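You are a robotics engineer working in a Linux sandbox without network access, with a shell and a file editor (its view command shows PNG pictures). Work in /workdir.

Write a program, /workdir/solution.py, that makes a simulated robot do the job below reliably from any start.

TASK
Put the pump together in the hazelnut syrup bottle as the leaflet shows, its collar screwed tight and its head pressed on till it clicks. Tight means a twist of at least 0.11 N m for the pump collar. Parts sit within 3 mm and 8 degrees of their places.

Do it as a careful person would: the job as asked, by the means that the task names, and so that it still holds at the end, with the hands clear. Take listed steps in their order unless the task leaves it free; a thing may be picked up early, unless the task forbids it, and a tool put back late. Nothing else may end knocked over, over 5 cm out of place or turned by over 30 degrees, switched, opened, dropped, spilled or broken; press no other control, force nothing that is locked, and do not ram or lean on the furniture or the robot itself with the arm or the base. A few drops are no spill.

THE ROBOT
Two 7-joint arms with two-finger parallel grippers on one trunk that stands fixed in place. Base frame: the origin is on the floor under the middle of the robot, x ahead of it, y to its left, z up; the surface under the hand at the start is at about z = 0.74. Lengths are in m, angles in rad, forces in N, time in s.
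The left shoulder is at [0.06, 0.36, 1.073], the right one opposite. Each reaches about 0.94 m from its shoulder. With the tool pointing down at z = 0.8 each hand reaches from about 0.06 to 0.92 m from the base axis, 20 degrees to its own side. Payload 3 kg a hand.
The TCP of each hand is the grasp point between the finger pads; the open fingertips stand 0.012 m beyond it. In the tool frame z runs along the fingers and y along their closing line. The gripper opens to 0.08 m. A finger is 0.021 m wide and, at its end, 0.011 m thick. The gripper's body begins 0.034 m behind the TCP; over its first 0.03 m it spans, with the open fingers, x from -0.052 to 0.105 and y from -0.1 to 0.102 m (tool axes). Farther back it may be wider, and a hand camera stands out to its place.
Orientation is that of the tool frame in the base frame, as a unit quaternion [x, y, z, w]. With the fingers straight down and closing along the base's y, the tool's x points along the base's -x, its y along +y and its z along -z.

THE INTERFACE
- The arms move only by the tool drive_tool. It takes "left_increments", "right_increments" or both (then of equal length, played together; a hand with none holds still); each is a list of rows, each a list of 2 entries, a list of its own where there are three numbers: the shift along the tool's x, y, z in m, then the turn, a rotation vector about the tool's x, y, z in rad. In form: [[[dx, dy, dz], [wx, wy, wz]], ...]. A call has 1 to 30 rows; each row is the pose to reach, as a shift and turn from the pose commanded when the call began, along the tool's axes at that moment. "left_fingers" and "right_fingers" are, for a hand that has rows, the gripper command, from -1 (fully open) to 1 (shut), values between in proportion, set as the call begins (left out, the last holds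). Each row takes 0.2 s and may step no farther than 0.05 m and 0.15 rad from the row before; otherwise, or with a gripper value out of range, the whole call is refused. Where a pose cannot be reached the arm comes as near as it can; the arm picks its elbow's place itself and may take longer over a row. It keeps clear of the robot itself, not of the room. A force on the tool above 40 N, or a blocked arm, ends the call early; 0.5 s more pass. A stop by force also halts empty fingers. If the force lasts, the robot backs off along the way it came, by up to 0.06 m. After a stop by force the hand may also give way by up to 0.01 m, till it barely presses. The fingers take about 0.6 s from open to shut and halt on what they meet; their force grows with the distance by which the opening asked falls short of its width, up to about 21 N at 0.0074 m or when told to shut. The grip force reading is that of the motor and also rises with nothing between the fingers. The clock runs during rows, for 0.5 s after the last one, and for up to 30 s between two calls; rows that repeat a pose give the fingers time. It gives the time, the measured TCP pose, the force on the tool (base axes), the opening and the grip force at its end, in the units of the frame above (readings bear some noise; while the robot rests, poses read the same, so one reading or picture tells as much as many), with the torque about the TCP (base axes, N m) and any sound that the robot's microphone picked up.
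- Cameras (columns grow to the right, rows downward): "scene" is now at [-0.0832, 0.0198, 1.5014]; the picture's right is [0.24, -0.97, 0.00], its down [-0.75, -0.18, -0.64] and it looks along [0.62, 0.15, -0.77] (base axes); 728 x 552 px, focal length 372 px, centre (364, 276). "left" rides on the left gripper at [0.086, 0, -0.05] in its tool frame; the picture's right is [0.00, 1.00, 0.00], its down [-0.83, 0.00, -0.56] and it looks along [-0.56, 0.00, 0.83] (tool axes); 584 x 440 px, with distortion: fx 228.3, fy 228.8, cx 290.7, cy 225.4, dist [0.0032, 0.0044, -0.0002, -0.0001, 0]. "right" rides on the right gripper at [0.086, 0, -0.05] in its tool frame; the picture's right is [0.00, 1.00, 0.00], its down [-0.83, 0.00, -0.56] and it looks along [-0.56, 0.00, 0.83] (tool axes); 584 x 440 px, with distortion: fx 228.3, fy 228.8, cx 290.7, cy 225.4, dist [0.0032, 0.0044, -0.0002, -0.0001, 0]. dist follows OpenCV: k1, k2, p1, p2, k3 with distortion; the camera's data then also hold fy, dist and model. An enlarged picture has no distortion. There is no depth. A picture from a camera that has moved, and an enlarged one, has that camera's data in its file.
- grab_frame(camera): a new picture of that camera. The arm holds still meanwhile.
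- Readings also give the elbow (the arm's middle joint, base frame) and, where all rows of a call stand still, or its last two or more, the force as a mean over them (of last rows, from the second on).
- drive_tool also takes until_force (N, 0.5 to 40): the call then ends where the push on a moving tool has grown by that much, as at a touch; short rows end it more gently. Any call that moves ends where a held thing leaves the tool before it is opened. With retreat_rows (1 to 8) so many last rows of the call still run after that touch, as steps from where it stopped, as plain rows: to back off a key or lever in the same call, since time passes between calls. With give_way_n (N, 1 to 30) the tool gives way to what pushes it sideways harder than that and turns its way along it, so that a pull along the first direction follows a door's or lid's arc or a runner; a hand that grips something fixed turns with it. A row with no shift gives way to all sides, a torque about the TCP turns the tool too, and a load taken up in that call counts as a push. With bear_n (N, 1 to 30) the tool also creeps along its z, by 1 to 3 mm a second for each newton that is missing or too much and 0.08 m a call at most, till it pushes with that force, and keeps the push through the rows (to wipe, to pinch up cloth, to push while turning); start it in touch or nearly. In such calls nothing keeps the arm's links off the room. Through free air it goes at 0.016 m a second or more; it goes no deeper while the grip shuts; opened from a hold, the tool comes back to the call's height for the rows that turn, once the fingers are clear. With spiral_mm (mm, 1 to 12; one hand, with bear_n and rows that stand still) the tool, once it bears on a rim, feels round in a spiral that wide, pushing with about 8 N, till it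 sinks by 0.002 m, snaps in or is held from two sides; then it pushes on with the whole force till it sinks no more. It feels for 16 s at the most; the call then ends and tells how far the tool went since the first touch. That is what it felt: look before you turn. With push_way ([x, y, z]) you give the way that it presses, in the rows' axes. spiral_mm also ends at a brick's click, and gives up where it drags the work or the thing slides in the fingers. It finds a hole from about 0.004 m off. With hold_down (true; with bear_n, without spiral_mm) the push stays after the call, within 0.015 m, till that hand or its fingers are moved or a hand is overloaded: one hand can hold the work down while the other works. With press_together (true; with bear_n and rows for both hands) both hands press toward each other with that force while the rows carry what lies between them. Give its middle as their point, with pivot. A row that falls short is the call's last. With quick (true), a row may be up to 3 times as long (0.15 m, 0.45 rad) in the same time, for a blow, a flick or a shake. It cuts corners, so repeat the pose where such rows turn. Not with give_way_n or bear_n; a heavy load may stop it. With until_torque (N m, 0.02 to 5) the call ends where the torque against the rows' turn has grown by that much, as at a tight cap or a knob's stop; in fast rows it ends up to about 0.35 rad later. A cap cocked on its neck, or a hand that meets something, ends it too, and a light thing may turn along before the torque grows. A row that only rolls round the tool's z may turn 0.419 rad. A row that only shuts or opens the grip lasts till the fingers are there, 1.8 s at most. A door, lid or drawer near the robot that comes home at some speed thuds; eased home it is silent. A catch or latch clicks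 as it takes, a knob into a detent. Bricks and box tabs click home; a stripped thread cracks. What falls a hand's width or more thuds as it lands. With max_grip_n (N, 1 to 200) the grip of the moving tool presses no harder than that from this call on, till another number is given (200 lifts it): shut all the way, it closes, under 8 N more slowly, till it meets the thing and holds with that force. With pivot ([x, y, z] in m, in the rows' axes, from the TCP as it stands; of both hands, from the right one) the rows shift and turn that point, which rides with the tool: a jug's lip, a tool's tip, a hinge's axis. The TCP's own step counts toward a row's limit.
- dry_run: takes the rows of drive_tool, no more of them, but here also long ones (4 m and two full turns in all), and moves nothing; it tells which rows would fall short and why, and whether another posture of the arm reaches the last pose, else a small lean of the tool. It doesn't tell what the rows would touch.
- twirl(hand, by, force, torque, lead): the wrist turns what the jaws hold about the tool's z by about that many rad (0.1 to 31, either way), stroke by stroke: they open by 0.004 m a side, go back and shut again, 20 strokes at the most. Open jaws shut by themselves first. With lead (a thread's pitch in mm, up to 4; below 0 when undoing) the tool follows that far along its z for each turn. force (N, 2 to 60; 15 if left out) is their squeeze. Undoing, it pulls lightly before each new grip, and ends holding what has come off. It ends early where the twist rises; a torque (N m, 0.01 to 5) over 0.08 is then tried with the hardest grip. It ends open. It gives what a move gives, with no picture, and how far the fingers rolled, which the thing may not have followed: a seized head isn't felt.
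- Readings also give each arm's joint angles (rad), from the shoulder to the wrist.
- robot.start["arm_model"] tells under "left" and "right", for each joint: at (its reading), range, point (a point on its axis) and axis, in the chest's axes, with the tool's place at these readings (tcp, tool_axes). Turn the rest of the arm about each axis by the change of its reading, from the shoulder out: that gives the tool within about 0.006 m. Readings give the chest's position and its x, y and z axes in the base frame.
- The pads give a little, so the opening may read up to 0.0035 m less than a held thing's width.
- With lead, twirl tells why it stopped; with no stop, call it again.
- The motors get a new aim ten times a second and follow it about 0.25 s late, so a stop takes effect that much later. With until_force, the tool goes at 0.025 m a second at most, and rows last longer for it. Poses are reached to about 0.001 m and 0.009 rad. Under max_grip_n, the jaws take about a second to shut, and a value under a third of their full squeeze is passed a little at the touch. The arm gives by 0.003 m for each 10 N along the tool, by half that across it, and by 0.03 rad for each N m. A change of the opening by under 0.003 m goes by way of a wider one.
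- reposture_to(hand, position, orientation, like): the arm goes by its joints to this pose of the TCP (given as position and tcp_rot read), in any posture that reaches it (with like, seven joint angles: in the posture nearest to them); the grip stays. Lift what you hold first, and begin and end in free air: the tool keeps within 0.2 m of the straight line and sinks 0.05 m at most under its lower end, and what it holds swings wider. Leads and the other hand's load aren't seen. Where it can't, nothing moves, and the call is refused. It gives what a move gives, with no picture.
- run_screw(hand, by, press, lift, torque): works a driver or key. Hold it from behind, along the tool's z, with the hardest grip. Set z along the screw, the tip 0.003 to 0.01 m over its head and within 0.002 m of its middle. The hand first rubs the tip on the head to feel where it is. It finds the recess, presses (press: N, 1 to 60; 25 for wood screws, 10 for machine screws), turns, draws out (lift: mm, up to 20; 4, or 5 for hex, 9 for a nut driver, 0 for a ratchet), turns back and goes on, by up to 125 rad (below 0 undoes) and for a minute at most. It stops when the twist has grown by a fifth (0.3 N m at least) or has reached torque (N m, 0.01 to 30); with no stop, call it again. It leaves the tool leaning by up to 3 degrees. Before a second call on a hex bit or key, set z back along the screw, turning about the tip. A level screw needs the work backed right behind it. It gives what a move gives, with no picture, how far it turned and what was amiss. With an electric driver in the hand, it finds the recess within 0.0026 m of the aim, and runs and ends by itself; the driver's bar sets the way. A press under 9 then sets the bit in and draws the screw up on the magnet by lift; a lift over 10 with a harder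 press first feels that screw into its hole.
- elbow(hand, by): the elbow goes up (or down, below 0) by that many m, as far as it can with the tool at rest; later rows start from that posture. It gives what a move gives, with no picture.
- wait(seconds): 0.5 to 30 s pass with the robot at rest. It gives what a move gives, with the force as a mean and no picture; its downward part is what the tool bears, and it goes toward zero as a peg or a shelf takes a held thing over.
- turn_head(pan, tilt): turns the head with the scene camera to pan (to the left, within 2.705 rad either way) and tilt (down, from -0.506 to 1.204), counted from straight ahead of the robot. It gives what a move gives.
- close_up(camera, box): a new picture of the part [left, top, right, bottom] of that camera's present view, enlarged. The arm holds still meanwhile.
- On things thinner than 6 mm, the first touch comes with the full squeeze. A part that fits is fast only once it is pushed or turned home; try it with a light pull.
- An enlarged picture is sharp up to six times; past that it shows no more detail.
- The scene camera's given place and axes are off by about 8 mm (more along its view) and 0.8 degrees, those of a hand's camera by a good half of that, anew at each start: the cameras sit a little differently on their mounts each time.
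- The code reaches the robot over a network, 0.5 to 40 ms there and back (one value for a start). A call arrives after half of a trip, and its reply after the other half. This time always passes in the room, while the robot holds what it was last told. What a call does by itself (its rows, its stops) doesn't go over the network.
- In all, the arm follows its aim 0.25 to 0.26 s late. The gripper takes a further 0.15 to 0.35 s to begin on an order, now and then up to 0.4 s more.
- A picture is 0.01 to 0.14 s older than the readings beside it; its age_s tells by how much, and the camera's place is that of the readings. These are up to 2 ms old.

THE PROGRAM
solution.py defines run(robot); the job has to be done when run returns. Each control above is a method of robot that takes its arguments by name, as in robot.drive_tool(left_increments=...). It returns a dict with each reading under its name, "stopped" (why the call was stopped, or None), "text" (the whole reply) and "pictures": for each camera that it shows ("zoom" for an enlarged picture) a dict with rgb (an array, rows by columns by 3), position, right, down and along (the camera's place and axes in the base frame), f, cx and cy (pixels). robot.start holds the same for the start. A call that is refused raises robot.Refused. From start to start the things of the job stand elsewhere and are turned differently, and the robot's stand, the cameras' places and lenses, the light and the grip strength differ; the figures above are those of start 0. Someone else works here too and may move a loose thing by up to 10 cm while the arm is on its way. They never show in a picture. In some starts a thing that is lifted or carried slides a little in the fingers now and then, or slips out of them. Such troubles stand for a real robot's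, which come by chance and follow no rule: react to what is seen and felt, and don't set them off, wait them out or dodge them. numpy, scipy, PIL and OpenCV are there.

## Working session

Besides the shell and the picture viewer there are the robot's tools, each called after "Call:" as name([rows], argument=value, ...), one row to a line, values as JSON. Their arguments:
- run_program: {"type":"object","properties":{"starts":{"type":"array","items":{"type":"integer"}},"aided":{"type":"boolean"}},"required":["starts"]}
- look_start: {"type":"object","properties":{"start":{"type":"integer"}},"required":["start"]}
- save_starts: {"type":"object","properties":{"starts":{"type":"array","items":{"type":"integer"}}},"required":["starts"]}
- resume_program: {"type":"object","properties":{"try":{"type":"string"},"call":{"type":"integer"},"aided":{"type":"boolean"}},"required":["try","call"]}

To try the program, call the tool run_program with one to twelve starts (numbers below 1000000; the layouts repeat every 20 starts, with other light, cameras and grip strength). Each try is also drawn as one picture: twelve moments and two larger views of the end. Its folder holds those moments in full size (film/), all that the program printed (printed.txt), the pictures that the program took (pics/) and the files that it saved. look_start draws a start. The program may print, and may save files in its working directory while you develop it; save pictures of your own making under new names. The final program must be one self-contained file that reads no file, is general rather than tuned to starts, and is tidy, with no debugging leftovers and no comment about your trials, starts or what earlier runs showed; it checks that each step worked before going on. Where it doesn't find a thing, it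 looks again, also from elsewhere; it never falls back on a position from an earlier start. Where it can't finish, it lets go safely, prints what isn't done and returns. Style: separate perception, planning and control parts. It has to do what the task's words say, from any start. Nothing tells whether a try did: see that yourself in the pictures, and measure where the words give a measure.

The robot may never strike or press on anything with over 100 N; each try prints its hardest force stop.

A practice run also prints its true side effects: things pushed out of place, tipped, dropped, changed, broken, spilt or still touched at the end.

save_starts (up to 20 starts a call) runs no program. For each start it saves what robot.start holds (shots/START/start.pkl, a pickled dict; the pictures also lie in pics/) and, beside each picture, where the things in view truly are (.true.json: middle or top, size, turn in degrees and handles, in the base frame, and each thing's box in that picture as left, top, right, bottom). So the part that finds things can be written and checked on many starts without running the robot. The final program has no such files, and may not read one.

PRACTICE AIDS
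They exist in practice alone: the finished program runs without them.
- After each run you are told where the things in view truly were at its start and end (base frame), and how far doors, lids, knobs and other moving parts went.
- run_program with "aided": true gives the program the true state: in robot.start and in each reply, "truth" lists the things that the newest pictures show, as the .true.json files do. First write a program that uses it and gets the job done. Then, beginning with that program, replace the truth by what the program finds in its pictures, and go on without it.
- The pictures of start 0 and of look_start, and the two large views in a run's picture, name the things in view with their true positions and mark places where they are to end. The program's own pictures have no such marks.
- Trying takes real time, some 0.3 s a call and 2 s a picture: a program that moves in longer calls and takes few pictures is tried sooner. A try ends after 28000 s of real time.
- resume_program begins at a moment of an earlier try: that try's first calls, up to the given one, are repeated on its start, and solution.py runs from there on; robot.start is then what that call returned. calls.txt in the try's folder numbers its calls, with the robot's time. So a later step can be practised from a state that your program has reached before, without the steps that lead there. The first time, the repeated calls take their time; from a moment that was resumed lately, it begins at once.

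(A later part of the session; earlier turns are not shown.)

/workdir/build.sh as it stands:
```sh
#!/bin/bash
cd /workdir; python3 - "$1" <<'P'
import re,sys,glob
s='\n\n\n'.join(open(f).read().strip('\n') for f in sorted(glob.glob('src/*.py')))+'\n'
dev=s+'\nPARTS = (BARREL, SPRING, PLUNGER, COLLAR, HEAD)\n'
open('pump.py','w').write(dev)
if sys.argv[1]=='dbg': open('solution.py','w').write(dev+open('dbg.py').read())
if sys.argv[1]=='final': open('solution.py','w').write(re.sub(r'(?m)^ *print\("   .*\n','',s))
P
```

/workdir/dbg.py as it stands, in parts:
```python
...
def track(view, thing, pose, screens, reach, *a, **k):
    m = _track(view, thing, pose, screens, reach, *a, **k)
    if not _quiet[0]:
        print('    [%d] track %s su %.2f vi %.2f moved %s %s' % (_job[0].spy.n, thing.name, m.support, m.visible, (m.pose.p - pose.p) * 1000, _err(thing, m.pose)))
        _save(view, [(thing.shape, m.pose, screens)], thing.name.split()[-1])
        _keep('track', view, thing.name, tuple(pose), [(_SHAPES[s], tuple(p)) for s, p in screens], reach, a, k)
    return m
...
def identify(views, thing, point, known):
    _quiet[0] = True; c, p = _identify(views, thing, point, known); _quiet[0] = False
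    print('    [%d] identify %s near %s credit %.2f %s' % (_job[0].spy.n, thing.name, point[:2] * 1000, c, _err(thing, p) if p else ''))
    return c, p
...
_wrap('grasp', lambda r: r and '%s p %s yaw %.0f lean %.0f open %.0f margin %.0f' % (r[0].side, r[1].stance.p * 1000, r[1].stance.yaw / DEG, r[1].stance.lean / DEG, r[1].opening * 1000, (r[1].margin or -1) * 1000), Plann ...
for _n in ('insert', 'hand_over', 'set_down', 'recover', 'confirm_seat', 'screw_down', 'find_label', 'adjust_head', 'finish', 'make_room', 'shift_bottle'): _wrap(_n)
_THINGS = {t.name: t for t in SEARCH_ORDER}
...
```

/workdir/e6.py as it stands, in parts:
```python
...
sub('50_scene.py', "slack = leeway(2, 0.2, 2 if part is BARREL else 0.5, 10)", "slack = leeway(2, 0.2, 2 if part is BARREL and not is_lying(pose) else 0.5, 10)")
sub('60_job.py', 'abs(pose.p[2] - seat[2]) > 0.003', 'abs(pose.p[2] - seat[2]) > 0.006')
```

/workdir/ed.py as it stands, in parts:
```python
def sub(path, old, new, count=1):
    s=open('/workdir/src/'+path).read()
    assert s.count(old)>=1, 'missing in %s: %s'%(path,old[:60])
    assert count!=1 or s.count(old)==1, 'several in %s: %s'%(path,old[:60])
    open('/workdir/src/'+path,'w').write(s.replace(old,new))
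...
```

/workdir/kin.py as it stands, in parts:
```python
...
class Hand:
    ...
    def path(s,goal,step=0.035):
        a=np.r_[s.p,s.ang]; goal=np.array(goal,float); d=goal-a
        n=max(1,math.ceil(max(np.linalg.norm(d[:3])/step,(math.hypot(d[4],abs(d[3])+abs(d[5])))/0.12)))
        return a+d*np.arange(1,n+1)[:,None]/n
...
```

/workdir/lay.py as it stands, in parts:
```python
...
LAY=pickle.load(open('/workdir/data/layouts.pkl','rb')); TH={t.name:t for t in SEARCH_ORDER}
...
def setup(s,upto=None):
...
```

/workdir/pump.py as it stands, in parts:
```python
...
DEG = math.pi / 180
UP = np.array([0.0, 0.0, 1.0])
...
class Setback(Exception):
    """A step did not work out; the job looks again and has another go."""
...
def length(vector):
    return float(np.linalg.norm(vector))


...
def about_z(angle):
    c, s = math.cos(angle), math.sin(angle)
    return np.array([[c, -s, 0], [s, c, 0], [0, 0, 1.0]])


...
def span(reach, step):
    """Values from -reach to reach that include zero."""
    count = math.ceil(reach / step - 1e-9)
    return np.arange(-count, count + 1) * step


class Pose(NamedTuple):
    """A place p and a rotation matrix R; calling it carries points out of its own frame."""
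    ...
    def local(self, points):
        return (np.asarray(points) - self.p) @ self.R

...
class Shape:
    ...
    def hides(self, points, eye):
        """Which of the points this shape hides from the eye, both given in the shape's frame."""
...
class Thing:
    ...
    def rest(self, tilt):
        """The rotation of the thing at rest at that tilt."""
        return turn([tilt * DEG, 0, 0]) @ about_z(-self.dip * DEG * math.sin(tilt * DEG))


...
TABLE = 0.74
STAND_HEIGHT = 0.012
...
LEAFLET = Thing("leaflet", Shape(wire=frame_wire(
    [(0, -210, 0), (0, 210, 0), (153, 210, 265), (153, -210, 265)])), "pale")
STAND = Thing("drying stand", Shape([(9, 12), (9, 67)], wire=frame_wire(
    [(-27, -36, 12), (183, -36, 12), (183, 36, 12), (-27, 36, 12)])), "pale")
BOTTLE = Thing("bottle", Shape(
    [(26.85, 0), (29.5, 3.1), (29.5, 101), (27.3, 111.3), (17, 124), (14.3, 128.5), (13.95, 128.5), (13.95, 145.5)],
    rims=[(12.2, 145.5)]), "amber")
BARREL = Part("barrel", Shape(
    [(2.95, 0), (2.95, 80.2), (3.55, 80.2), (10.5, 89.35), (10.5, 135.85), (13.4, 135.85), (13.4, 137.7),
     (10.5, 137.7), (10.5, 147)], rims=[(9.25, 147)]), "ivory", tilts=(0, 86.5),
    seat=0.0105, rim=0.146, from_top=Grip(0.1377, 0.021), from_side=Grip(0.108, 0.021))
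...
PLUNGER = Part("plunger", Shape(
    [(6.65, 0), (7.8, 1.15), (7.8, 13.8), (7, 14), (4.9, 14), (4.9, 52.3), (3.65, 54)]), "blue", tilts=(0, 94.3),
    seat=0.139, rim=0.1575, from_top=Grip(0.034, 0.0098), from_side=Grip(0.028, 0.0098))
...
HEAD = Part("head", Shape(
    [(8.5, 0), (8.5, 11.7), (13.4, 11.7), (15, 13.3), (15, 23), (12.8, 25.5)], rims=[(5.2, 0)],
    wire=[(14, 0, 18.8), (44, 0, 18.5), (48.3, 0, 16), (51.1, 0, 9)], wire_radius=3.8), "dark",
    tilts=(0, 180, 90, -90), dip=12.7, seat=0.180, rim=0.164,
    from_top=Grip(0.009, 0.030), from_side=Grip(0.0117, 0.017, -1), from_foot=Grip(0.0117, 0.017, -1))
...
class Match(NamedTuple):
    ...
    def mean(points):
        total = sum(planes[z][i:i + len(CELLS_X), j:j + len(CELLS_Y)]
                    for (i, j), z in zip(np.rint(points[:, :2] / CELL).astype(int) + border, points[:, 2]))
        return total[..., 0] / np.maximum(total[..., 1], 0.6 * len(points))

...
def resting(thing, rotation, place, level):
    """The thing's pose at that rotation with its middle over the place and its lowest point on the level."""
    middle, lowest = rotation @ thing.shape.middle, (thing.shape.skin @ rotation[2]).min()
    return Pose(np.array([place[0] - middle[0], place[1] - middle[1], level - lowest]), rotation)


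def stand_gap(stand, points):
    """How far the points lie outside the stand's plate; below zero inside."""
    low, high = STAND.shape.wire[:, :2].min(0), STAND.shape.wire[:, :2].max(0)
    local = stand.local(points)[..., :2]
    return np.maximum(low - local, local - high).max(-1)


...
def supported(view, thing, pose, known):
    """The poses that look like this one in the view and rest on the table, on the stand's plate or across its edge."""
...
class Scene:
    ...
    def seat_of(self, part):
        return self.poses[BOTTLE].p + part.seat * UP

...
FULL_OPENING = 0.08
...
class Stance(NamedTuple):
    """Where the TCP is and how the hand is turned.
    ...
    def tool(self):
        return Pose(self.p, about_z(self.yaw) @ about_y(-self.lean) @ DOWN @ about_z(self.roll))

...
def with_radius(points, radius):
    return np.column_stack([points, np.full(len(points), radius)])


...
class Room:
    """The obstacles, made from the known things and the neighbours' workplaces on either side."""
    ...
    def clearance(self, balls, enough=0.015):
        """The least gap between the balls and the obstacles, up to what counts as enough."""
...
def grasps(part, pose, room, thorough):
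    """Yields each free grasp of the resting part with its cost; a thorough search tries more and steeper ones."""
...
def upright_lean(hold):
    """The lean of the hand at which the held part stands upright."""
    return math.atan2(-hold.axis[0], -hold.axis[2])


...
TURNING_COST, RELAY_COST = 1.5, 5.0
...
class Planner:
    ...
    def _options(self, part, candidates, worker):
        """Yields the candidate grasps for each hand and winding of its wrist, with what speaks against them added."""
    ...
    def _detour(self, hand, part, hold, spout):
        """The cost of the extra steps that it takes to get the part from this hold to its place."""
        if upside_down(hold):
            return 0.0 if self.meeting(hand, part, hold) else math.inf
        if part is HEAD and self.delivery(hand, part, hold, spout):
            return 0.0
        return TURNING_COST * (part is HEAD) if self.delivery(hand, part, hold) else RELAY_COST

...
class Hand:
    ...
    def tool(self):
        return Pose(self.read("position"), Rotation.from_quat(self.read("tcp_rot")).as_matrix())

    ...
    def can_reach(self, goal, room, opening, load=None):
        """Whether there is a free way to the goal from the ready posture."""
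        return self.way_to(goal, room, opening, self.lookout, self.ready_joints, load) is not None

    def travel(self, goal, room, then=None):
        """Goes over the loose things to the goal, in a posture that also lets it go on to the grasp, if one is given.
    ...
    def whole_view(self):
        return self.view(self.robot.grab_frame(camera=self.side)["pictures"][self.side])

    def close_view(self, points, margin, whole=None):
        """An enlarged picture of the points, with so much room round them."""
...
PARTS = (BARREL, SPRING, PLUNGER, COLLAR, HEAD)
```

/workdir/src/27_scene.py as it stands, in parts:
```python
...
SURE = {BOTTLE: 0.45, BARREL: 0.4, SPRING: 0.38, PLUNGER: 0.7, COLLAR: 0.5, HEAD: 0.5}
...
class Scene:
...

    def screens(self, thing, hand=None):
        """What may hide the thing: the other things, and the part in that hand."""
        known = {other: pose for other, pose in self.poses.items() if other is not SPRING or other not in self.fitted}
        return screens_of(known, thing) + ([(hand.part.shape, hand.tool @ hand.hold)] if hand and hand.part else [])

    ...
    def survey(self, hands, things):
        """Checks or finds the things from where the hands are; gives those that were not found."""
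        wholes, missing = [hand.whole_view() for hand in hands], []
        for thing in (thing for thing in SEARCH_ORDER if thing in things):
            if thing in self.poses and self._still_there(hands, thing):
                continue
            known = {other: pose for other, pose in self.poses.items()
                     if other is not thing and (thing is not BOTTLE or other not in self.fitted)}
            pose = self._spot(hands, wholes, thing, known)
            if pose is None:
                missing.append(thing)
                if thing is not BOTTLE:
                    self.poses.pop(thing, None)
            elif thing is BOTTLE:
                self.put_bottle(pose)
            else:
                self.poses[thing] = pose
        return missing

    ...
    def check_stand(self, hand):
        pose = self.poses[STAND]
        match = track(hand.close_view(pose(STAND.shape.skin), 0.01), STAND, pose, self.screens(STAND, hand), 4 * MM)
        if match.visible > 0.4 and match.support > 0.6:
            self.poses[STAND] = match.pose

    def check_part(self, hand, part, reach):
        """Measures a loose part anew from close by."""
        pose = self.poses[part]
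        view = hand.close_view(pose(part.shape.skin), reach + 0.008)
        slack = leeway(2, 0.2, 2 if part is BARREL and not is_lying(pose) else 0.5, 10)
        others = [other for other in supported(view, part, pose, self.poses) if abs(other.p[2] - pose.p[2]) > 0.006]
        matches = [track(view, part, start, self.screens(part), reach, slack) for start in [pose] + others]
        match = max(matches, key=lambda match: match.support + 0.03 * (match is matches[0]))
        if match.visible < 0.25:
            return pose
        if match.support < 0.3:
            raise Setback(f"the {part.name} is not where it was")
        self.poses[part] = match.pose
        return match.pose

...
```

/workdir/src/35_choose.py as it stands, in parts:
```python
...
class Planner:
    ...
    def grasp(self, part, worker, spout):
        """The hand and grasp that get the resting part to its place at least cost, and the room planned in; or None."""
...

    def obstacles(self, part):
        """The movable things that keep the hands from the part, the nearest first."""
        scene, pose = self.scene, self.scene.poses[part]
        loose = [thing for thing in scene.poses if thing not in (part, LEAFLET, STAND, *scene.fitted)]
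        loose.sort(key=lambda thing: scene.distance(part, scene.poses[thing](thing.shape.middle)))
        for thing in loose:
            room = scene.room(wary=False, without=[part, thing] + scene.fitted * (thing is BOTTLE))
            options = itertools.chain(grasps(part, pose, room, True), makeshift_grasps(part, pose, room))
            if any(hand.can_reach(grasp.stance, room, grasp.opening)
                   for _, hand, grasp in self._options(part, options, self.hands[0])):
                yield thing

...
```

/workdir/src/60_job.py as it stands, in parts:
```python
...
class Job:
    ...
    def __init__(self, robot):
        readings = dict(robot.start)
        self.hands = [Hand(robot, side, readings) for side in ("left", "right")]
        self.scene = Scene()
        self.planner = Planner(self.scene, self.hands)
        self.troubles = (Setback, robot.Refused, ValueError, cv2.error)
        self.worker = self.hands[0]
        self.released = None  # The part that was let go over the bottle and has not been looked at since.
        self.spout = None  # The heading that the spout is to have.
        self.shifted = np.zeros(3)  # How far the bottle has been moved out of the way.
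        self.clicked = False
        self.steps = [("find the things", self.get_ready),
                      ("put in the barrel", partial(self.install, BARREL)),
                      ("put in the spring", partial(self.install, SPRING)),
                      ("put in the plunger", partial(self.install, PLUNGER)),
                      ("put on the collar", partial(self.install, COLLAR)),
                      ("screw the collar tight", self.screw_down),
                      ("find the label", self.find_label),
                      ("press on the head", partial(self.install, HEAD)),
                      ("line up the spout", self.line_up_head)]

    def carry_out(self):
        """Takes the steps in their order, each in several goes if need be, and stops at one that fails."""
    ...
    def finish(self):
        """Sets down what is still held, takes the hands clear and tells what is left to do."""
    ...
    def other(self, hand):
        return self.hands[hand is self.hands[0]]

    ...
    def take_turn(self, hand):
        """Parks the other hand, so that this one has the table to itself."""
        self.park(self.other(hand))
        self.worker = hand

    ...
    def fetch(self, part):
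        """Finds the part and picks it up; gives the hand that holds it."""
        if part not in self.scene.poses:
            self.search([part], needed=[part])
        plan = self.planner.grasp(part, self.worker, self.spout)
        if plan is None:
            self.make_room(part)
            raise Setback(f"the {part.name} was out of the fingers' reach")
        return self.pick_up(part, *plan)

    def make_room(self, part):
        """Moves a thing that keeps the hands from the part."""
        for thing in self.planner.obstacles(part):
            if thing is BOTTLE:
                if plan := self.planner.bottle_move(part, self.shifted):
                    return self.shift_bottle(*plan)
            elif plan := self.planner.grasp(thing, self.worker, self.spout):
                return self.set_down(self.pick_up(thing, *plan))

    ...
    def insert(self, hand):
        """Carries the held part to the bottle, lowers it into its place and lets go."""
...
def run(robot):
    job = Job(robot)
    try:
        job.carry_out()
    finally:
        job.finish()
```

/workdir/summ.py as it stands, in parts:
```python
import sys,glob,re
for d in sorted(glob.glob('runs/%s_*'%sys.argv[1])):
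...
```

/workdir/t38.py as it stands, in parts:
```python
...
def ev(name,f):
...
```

```bash
cd /workdir && cp -r src src_bak2 && cat ed.py && cat > /tmp/e.py <<'E'
import sys; sys.path.insert(0,'/workdir')
from ed import *
sub('27_scene.py','''                if thing is not BOTTLE:
                    self.poses.pop(thing, None)
''','''                if isinstance(thing, Part):
                    self.poses.pop(thing, None)
''')
sub('27_scene.py','''    def screens(self, thing, hand=None):''','''    def by_stand_edge(self, part):
        """Whether the part rests so near the plate's edge that one view cannot tell on which side of it."""
        return abs(stand_gap(self.poses[STAND], self.poses[part](part.shape.middle))) < 0.02

    def hidden_share(self, part, eye):
        """How much of the resting part the other things hide from the eye."""
        core = self.poses[part](part.shape.core)
        return np.any([shape.hides(pose.local(core), pose.local(eye)) for shape, pose in self.screens(part)], 0).mean()

    def screens(self, thing, hand=None):''')
sub('27_scene.py','''        others = [other for other in supported(view, part, pose, self.poses) if abs(other.p[2] - pose.p[2]) > 0.006]
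        matches = [track(view, part, start, self.screens(part), reach, slack) for start in [pose] + others]
        match = max(matches, key=lambda match: match.support + 0.03 * (match is matches[0]))
''','''        match = track(view, part, pose, self.screens(part), reach, slack)
''')
sub('27_scene.py','''    def check_part(self, hand, part, reach):''','''    def check_rest(self, part, views):
        """Finds out anew, from views of different sides, how and on what a loose part rests."""
        known = {other: pose for other, pose in self.poses.items() if other is not part}
        merit, pose = identify(views, part, self.poses[part](part.shape.middle), known)
        if merit < 0.65 * SURE[part]:
            raise Setback(f"the {part.name} is not where it was")
        self.poses[part] = pose

    def check_part(self, hand, part, reach):''')
sub('35_choose.py','''    def obstacles(self, part):''','''    def viewpoints(self, part):
        """A hand and two stances within its reach that show the resting part from different sides; or None."""
        scene, room = self.scene, self.scene.room()
        above = np.r_[scene.poses[part](part.shape.middle)[:2], room.ceiling + 0.04]
        around = [Stance(above - 0.1 * about_z(yaw)[:, 0], yaw) for yaw in span(150 * DEG, 30 * DEG)]
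        for hand in sorted(self.hands, key=lambda hand: -hand.sign * above[1]):
            stances = [stance for stance in around if scene.hidden_share(part, stance.tool(hand.mount.p)) < 0.2
                       and hand.can_reach(stance, room, FULL_OPENING)]
            pairs = [(a, b) for a, b in itertools.combinations(stances, 2) if 80 * DEG < b.yaw - a.yaw < 190 * DEG]
            if pairs:
                return hand, min(pairs, key=lambda pair: pair[0].yaw ** 2 + pair[1].yaw ** 2)
        return None

    def obstacles(self, part):''')
sub('60_job.py','''        plan = self.planner.grasp(part, self.worker, self.spout)
        if plan is None:
            self.make_room(part)''','''        if self.scene.by_stand_edge(part) and (plan := self.planner.viewpoints(part)):
            self.inspect(part, *plan)
        plan = self.planner.grasp(part, self.worker, self.spout)
        if plan is None:
            self.make_room(part)''')
sub('60_job.py','''    def make_room(self, part):''','''    def inspect(self, part, hand, stances):
        """Looks at a loose part from each of the stances, which tells how high it rests."""
        middle, views = self.scene.poses[part](part.shape.middle), []
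        self.take_turn(hand)
        for stance in stances:
            hand.travel(stance, self.scene.room())
            views.append(hand.close_view([middle], part.shape.height / 2 + 0.05, hand.whole_view()))
        self.scene.check_stand(hand)
        self.scene.check_rest(part, views)

    def make_room(self, part):''')
sub('60_job.py','''        job.carry_out()
    finally:
        job.finish()''','''        job.carry_out()
    except Exception as error:
        print(f"Gave up: {error!r}")
    job.finish()''')
sub('60_job.py','''(Setback, robot.Refused, ValueError, cv2.error)''','''(Setback, robot.Refused, ValueError, LookupError, cv2.error)''')
E
python3 /tmp/e.py && sed -i "s/'make_room', 'shift_bottle'/'make_room', 'shift_bottle', 'inspect'/" dbg.py && ./build.sh dbg && cat t16.py && cat lay.py | head -30
```

```text
def sub(path, old, new, count=1):
    s=open('/workdir/src/'+path).read()
    assert s.count(old)>=1, 'missing in %s: %s'%(path,old[:60])
    assert count!=1 or s.count(old)==1, 'several in %s: %s'%(path,old[:60])
    open('/workdir/src/'+path,'w').write(s.replace(old,new))
def block(path, start, end, new):
    s=open('/workdir/src/'+path).read()
    i=s.index(start); j=s.index(end,i+len(start)) if end else len(s)
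    open('/workdir/src/'+path,'w').write(s[:i]+new+s[j:])
from lay import *
def plan_all(job,spout):
    sc=job.scene; out=[]
    for part in PARTS:
        try:
            h,g,room=job.planner.grasp(part,job.worker,spout if part is HEAD else None); job.worker=h
            d=job.planner._detour(h,part,g.hold,spout)
            out.append('%s %s y%4.0f l%3.0f o%2.0f m%.0f c%2.0f%s'%(part.name[:3],h.side[0],g.stance.yaw/DEG,g.stance.lean/DEG,(g.opening-g.width)*1000,g.margin*1000,room.hand_clearance(g.stance,g.opening)*1000,' +%.1f'%d if d else ''))
        except Setback as e: out.append('NONE '+part.name)
        sc.poses[part]=Pose(sc.seat_of(part)); sc.fitted.append(part)
    return out
if __name__=='__main__':
    for s in range(20+int(sys.argv[1]),40,2):
        t0=time.time(); print(s,' | '.join(plan_all(*setup(s))),'%.0fs'%(time.time()-t0),flush=True)
from pump import *
import pickle,sys,time
np.set_printoptions(precision=3,suppress=True,linewidth=200)
LAY=pickle.load(open('/workdir/data/layouts.pkl','rb')); TH={t.name:t for t in SEARCH_ORDER}
class R: Refused=RuntimeError
def setup(s,upto=None):
    poses,spout,ready,start=LAY[s]; r=R(); r.start=start; job=Job(r); sc=job.scene
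    sc.poses={TH[k]:Pose(*p) for k,p in poses.items()}
    for h,j in zip(job.hands,ready): h.ready_joints=j
    for part in PARTS:
        if part is upto or upto is None: break
        sc.poses[part]=Pose(sc.seat_of(part)); sc.fitted.append(part)
    if upto is HEAD: job.spout=spout
    return job,spout
```

```bash
cd /workdir && cat >> t38.py <<'E'
print()
for k in (0.01,0.02,0.03):
    ev('pitch %.2f'%k,lambda p,s,r:max(r[1:],key=lambda m:m[0]-0.01*m[2]-0.7*m[4]-k*abs(m[3])*(m[1]<0.45)))
for run,n,p,side,rows in C:
    if p=='barrel' and side: print(run,n,' | '.join('su%.2f vi%.2f d%.1f p%.1f e%.1f'%(m[0],m[1],m[2],m[3],m[5]) for m in rows))
E
python3 t38.py | tail -54 | grep -v -E 'collar|head|False n= 15'
```

```text
pitch 0.01
   barrel   True  n= 26 med 2.4 90% 12.2 max 20.4  >3.5: 7
   plunger  True  n= 15 med 2.9 90% 6.9 max 11.3  >3.5: 5
   spring   False n= 62 med 2.4 90% 5.2 max 13.7  >3.5: 15
   spring   True  n=  2 med 1.3 90% 1.6 max 1.7  >3.5: 0
pitch 0.02
   barrel   True  n= 26 med 2.4 90% 12.2 max 20.4  >3.5: 7
   plunger  True  n= 15 med 2.9 90% 6.9 max 11.3  >3.5: 5
   spring   False n= 62 med 2.4 90% 5.2 max 13.7  >3.5: 15
   spring   True  n=  2 med 1.3 90% 1.6 max 1.7  >3.5: 0
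pitch 0.03
   barrel   True  n= 26 med 2.4 90% 12.2 max 20.4  >3.5: 7
   plunger  True  n= 15 med 2.9 90% 6.9 max 11.3  >3.5: 5
   spring   False n= 62 med 2.4 90% 5.2 max 13.7  >3.5: 15
   spring   True  n=  2 med 1.3 90% 1.6 max 1.7  >3.5: 0
029_start62 155 su0.00 vi0.00 d0.0 p0.0 e5.7 | su0.52 vi0.75 d1.9 p-1.1 e4.1 | su0.80 vi0.76 d8.3 p-3.4 e1.9
029_start66 161 su0.00 vi0.00 d0.0 p0.0 e2.7 | su0.71 vi0.64 d6.4 p2.5 e2.9 | su0.72 vi0.64 d6.6 p2.6 e3.0
030_start63 145 su0.00 vi0.00 d0.0 p0.0 e5.1 | su0.72 vi0.62 d7.3 p3.0 e2.0 | su0.74 vi0.62 d8.9 p3.9 e2.6
030_start66 119 su0.00 vi0.00 d0.0 p0.0 e0.8 | su0.81 vi0.84 d1.9 p-0.5 e1.5 | su0.81 vi0.84 d2.0 p-0.5 e1.5
031_start63 110 su0.00 vi0.00 d0.0 p0.0 e38.8 | su0.20 vi0.56 d2.3 p-0.6 e40.7 | su0.52 vi0.54 d29.8 p8.4 e8.7
031_start63 157 su0.00 vi0.00 d0.0 p0.0 e1.7 | su0.67 vi0.62 d2.4 p-0.8 e2.1 | su0.75 vi0.62 d3.1 p-0.1 e3.1
031_start70 224 su0.00 vi0.00 d0.0 p0.0 e1.9 | su0.74 vi0.96 d2.4 p-0.4 e3.1 | su0.55 vi0.96 d2.5 p-0.8 e4.2
031_start70 301 su0.00 vi0.00 d0.0 p0.0 e1.9 | su0.71 vi0.70 d0.6 p0.2 e1.5 | su0.71 vi0.71 d4.4 p-3.0 e3.8
031_start75 166 su0.00 vi0.00 d0.0 p0.0 e1.3 | su0.61 vi0.64 d0.5 p-0.6 e1.2 | su0.60 vi0.64 d1.5 p-1.0 e0.8
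039_start21 114 su0.00 vi0.00 d0.0 p0.0 e4.1 | su0.31 vi0.96 d5.4 p1.2 e1.9 | su0.81 vi0.96 d7.2 p1.0 e1.1
039_start22 162 su0.00 vi0.00 d0.0 p0.0 e7.1 | su0.75 vi0.65 d5.6 p-2.3 e2.8 | su0.74 vi0.65 d6.3 p-2.5 e2.2
039_start28 194 su0.00 vi0.00 d0.0 p0.0 e23.3 | su0.57 vi0.71 d3.0 p1.6 e20.4 | su0.64 vi0.66 d27.8 p15.1 e7.4
039_start30 109 su0.00 vi0.00 d0.0 p0.0 e3.7 | su0.55 vi0.87 d1.2 p1.7 e1.6 | su0.71 vi0.86 d3.0 p2.4 e0.9
039_start37 170 su0.00 vi0.00 d0.0 p0.0 e3.1 | su0.80 vi0.86 d3.3 p-1.8 e1.5 | su0.82 vi0.86 d3.5 p-1.9 e1.4
029_start63 226 su0.00 vi0.00 d0.0 p0.0 e10.1 | su0.46 vi0.63 d0.9 p0.1 e10.4 | su0.51 vi0.63 d15.2 p8.6 e4.7
031_start63 128 su0.00 vi0.00 d0.0 p0.0 e7.3 | su0.91 vi0.64 d3.8 p1.5 e2.5 | su0.92 vi0.65 d4.2 p1.5 e2.1
031_start70 167 su0.00 vi0.00 d0.0 p0.0 e2.6 | su0.30 vi0.97 d3.0 p-1.3 e3.5 | su0.25 vi0.97 d2.9 p0.4 e2.9
031_start70 285 su0.00 vi0.00 d0.0 p0.0 e2.7 | su0.70 vi0.70 d1.8 p1.0 e1.8 | su0.81 vi0.70 d2.1 p1.3 e1.9
031_start75 113 su0.00 vi0.00 d0.0 p0.0 e13.5 | su0.19 vi0.93 d2.1 p0.3 e15.3 | su0.28 vi0.98 d37.7 p15.7 e46.3
039_start21 166 su0.00 vi0.00 d0.0 p0.0 e15.5 | su0.27 vi0.91 d3.6 p1.6 e12.5 | su0.85 vi0.93 d14.4 p6.7 e1.7
039_start22 120 su0.00 vi0.00 d0.0 p0.0 e12.3 | su0.77 vi0.28 d5.9 p-2.0 e8.0 | su0.92 vi0.22 d10.5 p-3.8 e2.9
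039_start28 154 su0.00 vi0.00 d0.0 p0.0 e6.7 | su0.48 vi0.68 d3.9 p1.6 e4.4 | su0.63 vi0.71 d14.2 p-5.8 e13.9
039_start28 278 su0.00 vi0.00 d0.0 p0.0 e0.9 | su0.43 vi0.79 d1.5 p-0.5 e1.0 | su0.57 vi0.79 d5.0 p-1.6 e5.6
039_start30 162 su0.00 vi0.00 d0.0 p0.0 e10.5 | su0.40 vi0.82 d2.8 p0.7 e9.2 | su0.62 vi0.89 d10.6 p4.4 e4.1
039_start34 169 su0.00 vi0.00 d0.0 p0.0 e1.5 | su0.71 vi0.91 d0.4 p0.3 e0.9 | su0.79 vi0.86 d4.3 p-1.2 e2.0
039_start37 120 su0.00 vi0.00 d0.0 p0.0 e3.5 | su0.63 vi0.90 d1.0 p1.3 e1.9 | su0.64 vi0.89 d2.8 p2.5 e1.6
```

```bash
cd /workdir && cat > t39.py <<'E'
from lay import *
job,spout=setup(21,PLUNGER); sc=job.scene; pl=job.planner
pose=sc.poses[PLUNGER]; print(pose.p,pose.axis,sc.poses[BOTTLE].p)
room=sc.room(without=[PLUNGER])
for cost,hand,g in sorted(pl._options(PLUNGER,grasps(PLUNGER,pose,room,False),job.worker),key=lambda o:o[0]):
    ok=hand.can_reach(g.stance,room,g.opening)
    print('%.2f'%cost,hand.side,round(g.stance.yaw/DEG),round(g.stance.lean/DEG),'upr',round(upright_lean(g.hold)/DEG),ok,ok and pl._detour(hand,PLUNGER,g.hold,None))
E
python3 t39.py; grep -h -A1 "grasp \['plunger" runs/0{28_start61,29_start64,31_start63,31_start70,30_start72,31_start79,34_start101,39_start21,39_start34}/printed.txt | grep -- '->' | head -20
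```

```text
[0.31  0.175 0.749] [-0.996 -0.057 -0.073] [ 0.318 -0.104  0.74 ]
-0.01 left 3 0 upr -94 False False
0.50 right 3 0 upr -94 True 0.0
0.69 left 3 -10 upr -104 False False
0.69 left 3 10 upr -84 False False
1.20 right 3 -10 upr -104 True 0.0
1.20 right 3 10 upr -84 True 0.0
1.38 left 3 20 upr -74 False False
1.90 right 3 20 upr -74 False False
2.14 left -177 -20 upr 74 False False
2.68 right 183 -20 upr 74 True 0.0
     -> right p [272.17 171.43 753.39] yaw 3 lean 0 open 26 margin 1
     -> right p [325.    26.72 786.85] yaw 0 lean 0 open 26 margin 1
     -> right p [397.98 -15.01 753.46] yaw 79 lean 0 open 26 margin 1
     -> right p [ 333.5  -139.34  786.82] yaw 0 lean 0 open 26 margin 1
     -> right p [ 400.74 -109.39  753.5 ] yaw 15 lean 0 open 47 margin -1000
     -> right p [598.36 162.94 753.5 ] yaw 15 lean 0 open 26 margin 1
     -> right p [270.72 134.   786.87] yaw 0 lean 0 open 26 margin 1
     -> right p [324.9   85.21 753.5 ] yaw 45 lean 0 open 26 margin 1
     -> right p [602.81  78.23 786.83] yaw 0 lean 0 open 26 margin 1
     -> right p [560.52 -79.95 753.45] yaw 51 lean 0 open 26 margin 1
     -> left p [504.06 173.5  798.86] yaw 0 lean 0 open 26 margin 1
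     -> left p [592.59 166.89 753.5 ] yaw 20 lean 0 open 26 margin 1
     -> right p [272.11 172.   753.58] yaw 3 lean 0 open 26 margin 1
     -> right p [272.54 171.74 753.56] yaw 3 lean 0 open 26 margin 1
     -> left p [422.81 -86.14 756.37] yaw -74 lean 20 open 26 margin 1
     -> right p [405.87 -33.1  753.5 ] yaw -30 lean 0 open 26 margin 1
```

```bash
cd /workdir && cat > t40.py <<'E'
from lay import *
for s in range(20,40):
    for part in PARTS:
        job,spout=setup(s,part); sc=job.scene
        if sc.by_stand_edge(part):
            t0=time.time(); p=job.planner.viewpoints(part)
            print(s,part.name,'%.0f'%(1000*stand_gap(sc.poses[STAND],sc.poses[part](part.shape.middle))),p and (p[0].side,[round(x.yaw/DEG) for x in p[1]]),'%.1fs'%(time.time()-t0))
E
python3 t40.py
```

```text
24 spring 11 ('left', [-60, 30]) 0.7s
27 head -4 ('right', [-60, 30]) 0.7s
29 spring 17 ('left', [-60, 30]) 0.7s
31 spring 13 ('right', [-30, 60]) 0.5s
35 plunger -18 ('right', [-60, 30]) 0.6s
36 head 18 ('right', [-60, 30]) 0.8s
37 spring 9 ('left', [-60, 30]) 0.7s
37 plunger 10 ('right', [-60, 30]) 0.7s
39 spring -12 ('left', [-60, 30]) 0.6s
39 plunger -3 ('left', [-60, 30]) 0.7s
```

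Call:
run_program(starts=[37,27,39,24,31], aided=true)

```text
start 37: the program ran to its end; ended at 607 s after 421 calls; force stops 0; side effects: none; picture: runs/040_start37/film.png
truly, at the start (base frame, m): hazelnut syrup bottle middle [0.493, -0.122, 0.812], turned -18.0 degrees; pump barrel middle [0.642, 0.123, 0.825], turned -79.0 degrees; pump spring middle [0.688, 0.12, 0.758], turned 44.0 degrees; pump plunger middle [0.647, -0.073, 0.767], turned -87.0 degrees; pump collar middle [0.489, 0.085, 0.756], turned -6.0 degrees; pump head middle [0.47, -0.03, 0.753], turned -156.0 degrees; drying stand middle [0.657, 0.046, 0.773], turned -79.0 degrees
truly, at the end (base frame, m): hazelnut syrup bottle middle [0.488, -0.123, 0.812], turned -12.0 degrees; pump barrel middle [0.489, -0.124, 0.824], turned -71.0 degrees; pump plunger middle [0.489, -0.124, 0.906], turned 63.0 degrees; pump collar middle [0.488, -0.123, 0.888], turned 5.0 degrees; pump head middle [0.484, -0.143, 0.933], turned -12.0 degrees; bean funnel middle [0.58, 0.73, 0.873], turned -90.0 degrees; blue espresso cup middle [0.49, -0.59, 0.771], turned -85.0 degrees; worn burr middle [0.51, 0.56, 0.752], turned -70.0 degrees; red espresso cup middle [0.48, -0.7, 0.771], turned -78.0 degrees
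                                                                                                                                                                                                                                                                                                                                                                                                                                                                                                                                                                                                                                                                                                                                                                                                                                                                                                                                                                                                                                                                                                                                                                                                                                                                                                                                                                                                                                                                                                                                                                                                                                                                                                                                                                                                                                                                                                                                                                                                                                                                                                                                                                                                                                                                                                                                                                                                                                                                                                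                                                                                                  .

start 27: the program ran to its end; ended at 488 s after 368 calls; force stops 0; side effects: none; picture: runs/040_start27/film.png
truly, at the start (base frame, m): hazelnut syrup bottle middle [0.5, -0.182, 0.812], turned 170.0 degrees; pump barrel middle [0.544, 0.064, 0.825], turned -57.0 degrees; pump spring middle [0.4, 0.038, 0.758], turned 72.0 degrees; pump plunger middle [0.459, 0.099, 0.767], turned 1.0 degrees; pump collar middle [0.45, 0.007, 0.756], turned 24.0 degrees; pump head middle [0.635, -0.021, 0.765], turned -139.0 degrees; drying stand middle [0.587, -0.001, 0.773], turned -57.0 degrees
truly, at the end (base frame, m): hazelnut syrup bottle middle [0.494, -0.183, 0.812], turned 175.0 degrees; pump barrel middle [0.494, -0.182, 0.824], turned -55.0 degrees; pump spring middle [0.493, -0.182, 0.861], turned 102.0 degrees; pump plunger middle [0.495, -0.182, 0.906], turned 5.0 degrees; pump collar middle [0.494, -0.183, 0.888], turned 31.0 degrees; pump head middle [0.496, -0.163, 0.933], turned 175.0 degrees; bean funnel middle [0.53, 0.63, 0.873], turned -90.0 degrees; blue espresso cup middle [0.44, -0.69, 0.771], turned -85.0 degrees; worn burr middle [0.46, 0.46, 0.752], turned -70.0 degrees
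                                                                                                                                                                                                                                                                                                                                                                                                                                                                                                                                                                                                                                                                                                                                                                                                                                                                                                                                                                                                                                                                                                                                                                                                                                                                                                                                                                                                                                                                                                                                                                                                                                                                                                                                                                                                                                                                                                                                                                                                                                                                                                                                                                                                                                                                                                                                                                                                                                                                                                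                                                                                                  .

start 39: the program ran to its end; ended at 567 s after 393 calls; force stops 0; side effects: none; picture: runs/040_start39/film.png
truly, at the start (base frame, m): hazelnut syrup bottle middle [0.4, -0.096, 0.812], turned 53.0 degrees; pump barrel middle [0.472, 0.219, 0.825], turned -92.0 degrees; pump spring middle [0.493, 0.125, 0.77], turned -133.0 degrees; pump plunger middle [0.504, 0.173, 0.779], turned 120.0 degrees; pump collar middle [0.547, -0.052, 0.756], turned -89.0 degrees; pump head middle [0.583, 0.232, 0.753], turned -85.0 degrees; pump leaflet middle [0.778, -0.013, 0.873], turned -76.0 degrees; drying stand middle [0.47, 0.141, 0.773], turned -92.0 degrees
truly, at the end (base frame, m): hazelnut syrup bottle middle [0.4, -0.101, 0.812], turned 60.0 degrees; pump barrel middle [0.401, -0.1, 0.824], turned -86.0 degrees; pump collar middle [0.4, -0.101, 0.888], turned -81.0 degrees; pump head middle [0.417, -0.11, 0.933], turned 60.0 degrees; blue espresso cup middle [0.39, -0.64, 0.771], turned -85.0 degrees; worn burr middle [0.41, 0.51, 0.752], turned -70.0 degrees; green espresso cup middle [0.505, -0.635, 0.771], turned -110.0 degrees; red espresso cup middle [0.38, -0.75, 0.771], turned -78.0 degrees
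                                                                                                                                                                                                                                                                                                                                                                                                                                                                                                                                                                                                                                                                                                                                                                                                                                                                                                                                                                                                                                                                                                                                                                                                                                                                                                                                                                                                                                                                                                                                                                                                                                                                                                                                                                                                                                                                                                                                                                                                                                                                                                                                                                                                                                                                                                                                                                                                                                                                                                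                                                                                                  .

start 24: the program ran to its end; ended at 581 s after 424 calls; force stops 0; side effects: none; picture: runs/040_start24/film.png
truly, at the start (base frame, m): hazelnut syrup bottle middle [0.455, -0.155, 0.812], turned 175.0 degrees; pump barrel middle [0.53, 0.108, 0.825], turned -90.0 degrees; pump spring middle [0.483, 0.008, 0.758], turned -4.0 degrees; pump plunger middle [0.325, 0.026, 0.767], turned 144.0 degrees; pump collar middle [0.334, -0.096, 0.756], turned 15.0 degrees; pump head middle [0.621, 0.049, 0.753], turned 111.0 degrees; drying stand middle [0.53, 0.03, 0.773], turned -90.0 degrees; pump leaflet middle [0.818, -0.071, 0.873], turned -91.0 degrees; blue espresso cup middle [0.39, -0.69, 0.771], turned -85.0 degrees; green espresso cup middle [0.505, -0.685, 0.771], turned -110.0 degrees
truly, at the end (base frame, m): hazelnut syrup bottle middle [0.453, -0.158, 0.812], turned -180.0 degrees; pump barrel middle [0.452, -0.158, 0.824], turned -84.0 degrees; pump plunger middle [0.452, -0.158, 0.906], turned 174.0 degrees; pump collar middle [0.453, -0.158, 0.888], turned 23.0 degrees; pump head middle [0.452, -0.138, 0.933], turned -179.0 degrees; bean funnel middle [0.48, 0.63, 0.873], turned -90.0 degrees; worn burr middle [0.41, 0.46, 0.752], turned -70.0 degrees; blue espresso cup middle [0.39, -0.69, 0.771], turned -85.0 degrees; green espresso cup middle [0.505, -0.685, 0.771], turned -110.0 degrees
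                                                                                                                                                                                                                                                                                                                                                                                                                                                                                                                                                                                                                                                                                                                                                                                                                                                                                                                                                                                                                                                                                                                                                                                                                                                                                                                                                                                                                                                                                                                                                                                                                                                                                                                                                                                                                                                                                                                                                                                                                                                                                                                                                                                                                                                                                                                                                                                                                                                                                                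                                                                                                  .

start 31: the program ran to its end; ended at 546 s after 377 calls; force stops 0; side effects: none; picture: runs/040_start31/film.png
truly, at the start (base frame, m): hazelnut syrup bottle middle [0.409, -0.203, 0.812], turned 158.0 degrees; pump barrel middle [0.448, 0.037, 0.825], turned -76.0 degrees; pump spring middle [0.506, -0.151, 0.758], turned 138.0 degrees; pump plunger middle [0.56, -0.102, 0.767], turned -15.0 degrees; pump collar middle [0.49, 0.111, 0.756], turned -120.0 degrees; pump head middle [0.353, -0.047, 0.753], turned -50.0 degrees; drying stand middle [0.467, -0.039, 0.773], turned -76.0 degrees; pump leaflet middle [0.754, -0.017, 0.873], turned -80.0 degrees
truly, at the end (base frame, m): hazelnut syrup bottle middle [0.404, -0.206, 0.812], turned 158.0 degrees; pump barrel middle [0.404, -0.206, 0.824], turned -78.0 degrees; pump spring middle [0.403, -0.206, 0.861], turned 139.0 degrees; pump plunger middle [0.404, -0.206, 0.906], turned -15.0 degrees; pump collar middle [0.404, -0.206, 0.887], turned -110.0 degrees; pump head middle [0.411, -0.188, 0.933], turned 158.0 degrees; bean funnel middle [0.43, 0.58, 0.873], turned -90.0 degrees; worn burr middle [0.36, 0.41, 0.752], turned -70.0 degrees; blue espresso cup middle [0.34, -0.74, 0.771], turned -85.0 degrees; green espresso cup middle [0.455, -0.735, 0.771], turned -110.0 degrees; scrap tray middle [0.51, 0.41, 0.754], turned -90.0 degrees
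                                                                                                                                                                                                                                                                                                                                                                                                                                                                                                                                                                                                                                                                                                                                                                                                                                                                                                                                                                                                                                                                                                                                                                                                                                                                                                                                                                                                                                                                                                                                                                                                                                                                                                                                                                                                                                                                                                                                                                                                                                                                                                                                                                                                                                                                                                                                                                                                                                                                                                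                                                                                                  .
```

```bash
cd /workdir && python3 summ.py 040; for d in runs/040_*; do echo == $d; awk '/inspect/{f=1;c=0} f&&/identify|track (spring|plunger|head)/{print; c++; if(c>=2)f=0}' $d/printed.txt | cut -c1-150; done
```

```text
== runs/040_start24
   Could not press on the head yet: the head is not where it was
   [346 t=474 real=892] hand_over ['right']
   lined [-1.13 -0.14  0.  ] 31.248780409317643 2.6363634362459387
   [400 t=551 real=1102] adjust_head ['left', '', '', '', '']
   lined [-0.76 -0.57  0.  ] -0.21689033825525172 1.4113720229896685
   The pump is put together.
== runs/040_start27
   rim [0.71 0.64 1.59]
   rim [0.71 0.   1.49]
   lined [-0.27 -0.29  0.  ] 0.04078725060748566 2.2916993746900296
   The pump is put together.
== runs/040_start31
   lined [-1.11 -0.2   0.  ] -0.4391364983824014 1.7443810731628027
   The pump is put together.
== runs/040_start37
   lined [0.82 0.31 0.  ] 144.81830706617416 2.895155906362042
   [376 t=549 real=1117] adjust_head ['left', '', '', '', '']
   lined [ 0.65 -0.09  0.  ] 42.87051100316362 1.051590568763077
   [396 t=572 real=1169] adjust_head ['left', '', '', '', '']
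   lined [ 0.2  -0.48  0.  ] 0.36538983997264846 2.595298792620767
   The pump is put together.
== runs/040_start39
   [124] hold spring su 0.63 vi 0.94 moved [0.72 0.11 0.06] pitch 4.9 w 13.9 err [1.2 0.1 0.3] tilt 5.1/0 true [0.399, -0.094, 0.946]
   [338] hold head su 0.82 vi 0.80 moved [-1.97 -0.02  0.81] pitch -8.7 w 28.4 err [ 0.2 -0.4  0.1] tilt 8.7/8 true [0.416, -0.114, 0.972] dyaw 0.5
   lined [1.81 1.93 0.  ] 2.2311584985768946 2.9260486651267703
   [369 t=535 real=1056] adjust_head ['left', '', '', '', '']
   lined [-0.1  0.6  0. ] -0.7789444313976637 2.1708771109973095
   The pump is put together.
== runs/040_start24
    [94] identify spring near [483.28   7.61] credit 0.50 err [ 1.2 -0.2 -0. ] tilt 0.2/0 true [0.483, 0.008, 0.758]
    [101] track spring su 0.63 vi 1.00 moved [-0.38  0.05  0.01] err [0.6 0.  0. ] tilt 1.1/0 true [0.483, 0.008, 0.758]
== runs/040_start27
    [313] identify head near [647.47 -35.22] credit 0.72 err [-0.5  0.5 -0.4] tilt 0.2/0 true [0.635, -0.021, 0.765] dyaw 0.2
    [319] track head su 0.92 vi 1.00 moved [ 0.75  0.82 -0.17] err [ 0.8 -0.5 -0.6] tilt 0.3/0 true [0.635, -0.021, 0.765] dyaw 0.3
== runs/040_start31
    [108] identify spring near [ 506.57 -150.5 ] credit 0.49 err [ 0.4  0.1 -0. ] tilt 0.1/0 true [0.506, -0.151, 0.758]
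    [114] track spring su 0.69 vi 1.00 moved [-0.15  0.16  0.03] err [0.7 0.4 0. ] tilt 0.4/0 true [0.506, -0.151, 0.758]
== runs/040_start37
    [114] identify spring near [676.19 111.07] credit 0.46 err [-0.5 -1.4  0. ] tilt 0.1/0 true [0.688, 0.12, 0.758]
    [120] track spring su 0.61 vi 1.00 moved [0.94 0.88 0.01] err [ 1.3 -0.6  0. ] tilt 0.5/0 true [0.688, 0.12, 0.758]
    [164] identify plunger near [646.54 -73.68] credit 0.88 err [-0.1 -0.1 -0. ] tilt 0.2/0 true [0.647, -0.073, 0.767]
    [170] track plunger su 0.94 vi 1.00 moved [-0.75 -0.06  0.12] err [-0.8 -0.2  0.1] tilt 0.2/0 true [0.647, -0.073, 0.767]
== runs/040_start39
    [102] identify spring near [493.64 125.44] credit 0.46 err [-0.1  0.1  0. ] tilt 0.2/0 true [0.493, 0.125, 0.77]
    [108] track spring su 0.64 vi 1.00 moved [-0.04 -0.09  0.01] err [-0.1  0.2  0. ] tilt 0.4/0 true [0.493, 0.125, 0.77]
    [149] identify plunger near [504.11 173.46] credit 0.76 err [-0.  -0.6  0. ] tilt 0.1/0 true [0.504, 0.173, 0.779]
    [155] track plunger su 0.72 vi 1.00 moved [-0.09  0.75  0.11] err [0.2 0.3 0.1] tilt 0.1/0 true [0.504, 0.173, 0.779]
```

```bash
cd /workdir && awk '/Done: find the label/{f=1} f' runs/040_start24/printed.txt | cut -c1-170 | head -30
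```

```text
Done: find the label
  <state 299>
  [299 t=398 real=751] grasp ['head', 'right', '']
     -> right p [602.6   42.41 761.76] yaw -9 lean 0 open 46 margin 1
    [304] track drying stand su 0.93 vi 1.00 moved [-0.37  0.38 -0.59] err [-0.3  0.6  5.3] tilt 0.7/0 true [0.53, 0.03, 0.773]
    [305] track head su 0.66 vi 1.00 moved [ 0.03 -0.33 -0.22] err [-0.1 -0.  -0.9] tilt 0.8/0 true [0.621, 0.049, 0.753] dyaw -0.3
    [308] track head su 0.00 vi 0.98 moved [3.22 0.77 0.  ] err [-35.1  91.1  -0.9] tilt 0.8/180 true [0.643, -0.043, 0.753] dyaw 117.7
Could not press on the head yet: the head is not where it was
  <state 308>
  [308 t=412 real=771] recover []
    [319] track drying stand su 0.93 vi 1.00 moved [-0.84  0.17  0.75] err [-1.   0.4  5.3] tilt 0.4/0 true [0.53, 0.03, 0.773]
    [320] track bottle su 0.77 vi 0.57 moved [-1.09  1.8  -0.02] err [-1.3  1.1  0.7] tilt 0.8/0 true [0.453, -0.158, 0.812] yaw -180.0 collar [[0.453, -0.158, 0.888], 23
    [321] track head su 0.00 vi 1.00 moved [ 3.99 -3.98  0.  ] err [-17.8  86.   -0.9] tilt 0.8/180 true [0.643, -0.043, 0.753] dyaw 102.7
    [322] track head su 0.00 vi 1.00 moved [ 3.49 -3.48  0.  ] err [-18.3  86.5  -0.9] tilt 0.8/180 true [0.643, -0.043, 0.753] dyaw 102.7
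    [324] identify head near [640. -55.] credit 0.50 err [-4.5  1.3 -0.2] tilt 179.7/180 true [0.643, -0.043, 0.753] dyaw -174.3
    [326] identify head near [635. -55.] credit 0.51 err [-4.6  1.3 -0.2] tilt 179.9/180 true [0.643, -0.043, 0.753] dyaw -174.5
  <state 326>
  [326 t=427 real=834] grasp ['head', 'right', '']
     -> right p [640.94 -61.01 766.6 ] yaw 0 lean 0 open 33 margin 1
    [332] track head su 0.63 vi 1.00 moved [ 2.37 -1.39 -0.11] err [-0.2  0.1 -0.3] tilt 179.4/180 true [0.643, -0.043, 0.753] dyaw 179.3
    [335] track head su 0.61 vi 1.00 moved [-0.59  0.15  0.05] err [-0.1  0.1 -0.5] tilt 179.0/180 true [0.643, -0.043, 0.753] dyaw 177.2
  [346 t=474 real=892] hand_over ['right']
    [353] hold head su 0.71 vi 0.69 moved [-1.94 -0.03  1.38] pitch -0.8 w 15.7 err [-1.1 -0.2 -1.9] tilt 91.0/91 true [0.469, 0.004, 1.122] dyaw 104.0
  [365 t=510 real=979] insert ['left']
    [368] hold head su 0.85 vi 0.96 moved [-0.45 -0.15  1.64] pitch 0.2 w 29.0 err [0.6 0.7 0.5] tilt 0.7/1 true [0.463, -0.143, 0.974] dyaw 0.6
    [369] track bottle su 0.86 vi 0.54 moved [ 0.28 -1.4  -0.09] err [-1.4 -0.1  0.7] tilt 0.0/0 true [0.453, -0.158, 0.812] yaw -180.0 collar [[0.453, -0.158, 0.888], 23
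    [370] track collar su 0.84 vi 0.85 moved [-0.23  0.33  0.05] err [-0.8 -0.2 -0.2] tilt 0.1/0 true [0.453, -0.158, 0.888]
    [370] track plunger su 1.00 vi 0.44 moved [-2.01 -0.43  0.29] err [-1.6 -0.9  0.2] tilt 2.8/0 true [0.453, -0.158, 0.906]
   press 0.005 0.006498488401536662 [-0.8  1.1  5.2]
   press 0.0035 0.004999005283864211 [0.5 1.7 7.1]
```

```bash
cd /workdir && cat > t41.py <<'E'
from lay import *
rng=np.random.default_rng(int(sys.argv[1])); bad=0; N=int(sys.argv[2])
for it in range(N):
    s=20+rng.integers(20); job,spout=setup(s); sc=job.scene
    # bottle from another layout, jittered, kept off the stand and the leaflet
    while True:
        b=Pose(*LAY[20+rng.integers(20)][0]['bottle']).p+np.r_[rng.normal(0,0.02,2),0]
        if stand_gap(sc.poses[STAND],b)>0.05 and sc.poses[LEAFLET].local(b)[0]<-0.12: break
    sc.poses[BOTTLE]=Pose(b); spout=rng.uniform(-3.14,3.14); placed=[]; desc=[]
    for part in PARTS[1:]:
        while True:
            p=np.array([rng.uniform(0.27,0.71),rng.uniform(-0.27,0.27),TABLE]); g=stand_gap(sc.poses[STAND],p)
            tilt=0 if rng.random()<0.7 else part.tilts[1]
            pose=resting(part,about_z(rng.uniform(-3.14,3.14))@part.rest(tilt),p,TABLE+STAND_HEIGHT*(g<0))
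            skin=pose(part.shape.skin)
            others=Room({t:q for t,q in sc.poses.items() if t in (STAND,LEAFLET,BOTTLE,BARREL,*placed)},False)
            if length((p-b)[:2])>0.065 and sc.poses[LEAFLET].local(p)[0]<-0.04 and all(length((p-sc.poses[o](o.shape.middle))[:2])>0.04 for o in placed) and others.clearance(with_radius(skin+0.002*UP,0))>0.0015: break
        sc.poses[part]=pose; placed.append(part)
    out=[]; flag=False
    for part in PARTS:
        pose=sc.poses[part]; plan=job.planner.grasp(part,job.worker,spout if part is HEAD else None)
        where='%s@%s t%.0f'%(part.name,np.round(pose(part.shape.middle)[:2],2),pose.tilt/DEG)
        if plan is None: out.append('NONE '+where+' obstacles %s'%[o.name for o in job.planner.obstacles(part)]+' leaf %.3f'%sc.poses[LEAFLET].local(pose.p)[0]); flag=True
        else:
            h,g,room=plan; job.worker=h; d=RELAY_COST if g.makeshift else job.planner._detour(h,part,g.hold,spout)
            if d>=RELAY_COST: out.append('relay '+where+(' makeshift' if g.makeshift else '')); flag=True
        sc.poses[part]=Pose(sc.seat_of(part)); sc.fitted.append(part)
    if flag: print(it,s,'bottle',np.round(b[:2],2),' | '.join(out),flush=True)
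print('done',N)
E
(timeout 560 python3 t41.py 1 50 > o1.txt 2>&1 &) ; timeout 560 python3 t41.py 2 50 > o2.txt 2>&1; sleep 5; cat o1.txt o2.txt
```

```text
6 26 bottle [ 0.39 -0.17] relay plunger@[ 0.5  -0.19] t94 makeshift
7 21 bottle [ 0.37 -0.2 ] relay plunger@[0.36 0.26] t94
20 22 bottle [ 0.43 -0.14] relay plunger@[ 0.33 -0.09] t94 makeshift
26 28 bottle [ 0.47 -0.13] relay plunger@[ 0.68 -0.03] t94 makeshift
32 34 bottle [ 0.4  -0.21] relay plunger@[ 0.38 -0.12] t94 makeshift
43 28 bottle [ 0.47 -0.21] relay plunger@[ 0.61 -0.14] t94 makeshift
7 30 bottle [ 0.48 -0.19] relay plunger@[ 0.54 -0.12] t94
10 28 bottle [ 0.55 -0.13] relay spring@[ 0.46 -0.03] t90 makeshift
17 21 bottle [ 0.56 -0.09] NONE collar@[ 0.63 -0.07] t0 obstacles ['bottle'] leaf -0.074
28 31 bottle [ 0.42 -0.22] relay spring@[0.58 0.1 ] t90 makeshift
49 23 bottle [ 0.31 -0.09] NONE head@[ 0.33 -0.02] t0 obstacles ['bottle'] leaf -0.311
done 50
```

```bash
cd /workdir && cat o1.txt | tail -3; ./build.sh final && awk 'length>120{print FILENAME": "FNR}' solution.py; grep -n 'print(' solution.py; python3 -m pyflakes solution.py 2>&1 | head; python3 -c "import solution"
```

```text
26 28 bottle [ 0.47 -0.13] relay plunger@[ 0.68 -0.03] t94 makeshift
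32 34 bottle [ 0.4  -0.21] relay plunger@[ 0.38 -0.12] t94 makeshift
43 28 bottle [ 0.47 -0.21] relay plunger@[ 0.61 -0.14] t94 makeshift
1787:                    print(f"Could not {name} yet: {trouble}")
1790:            print(f"Done: {name}")
1800:                    print(f"While clearing the {hand.side} hand: {trouble}")
1801:        print("Not done: " + ", ".join(name for name, _ in self.steps) if self.steps else "The pump is put together.")
2256:        print(f"Gave up: {error!r}")
python3.13: No module named pyflakes
```

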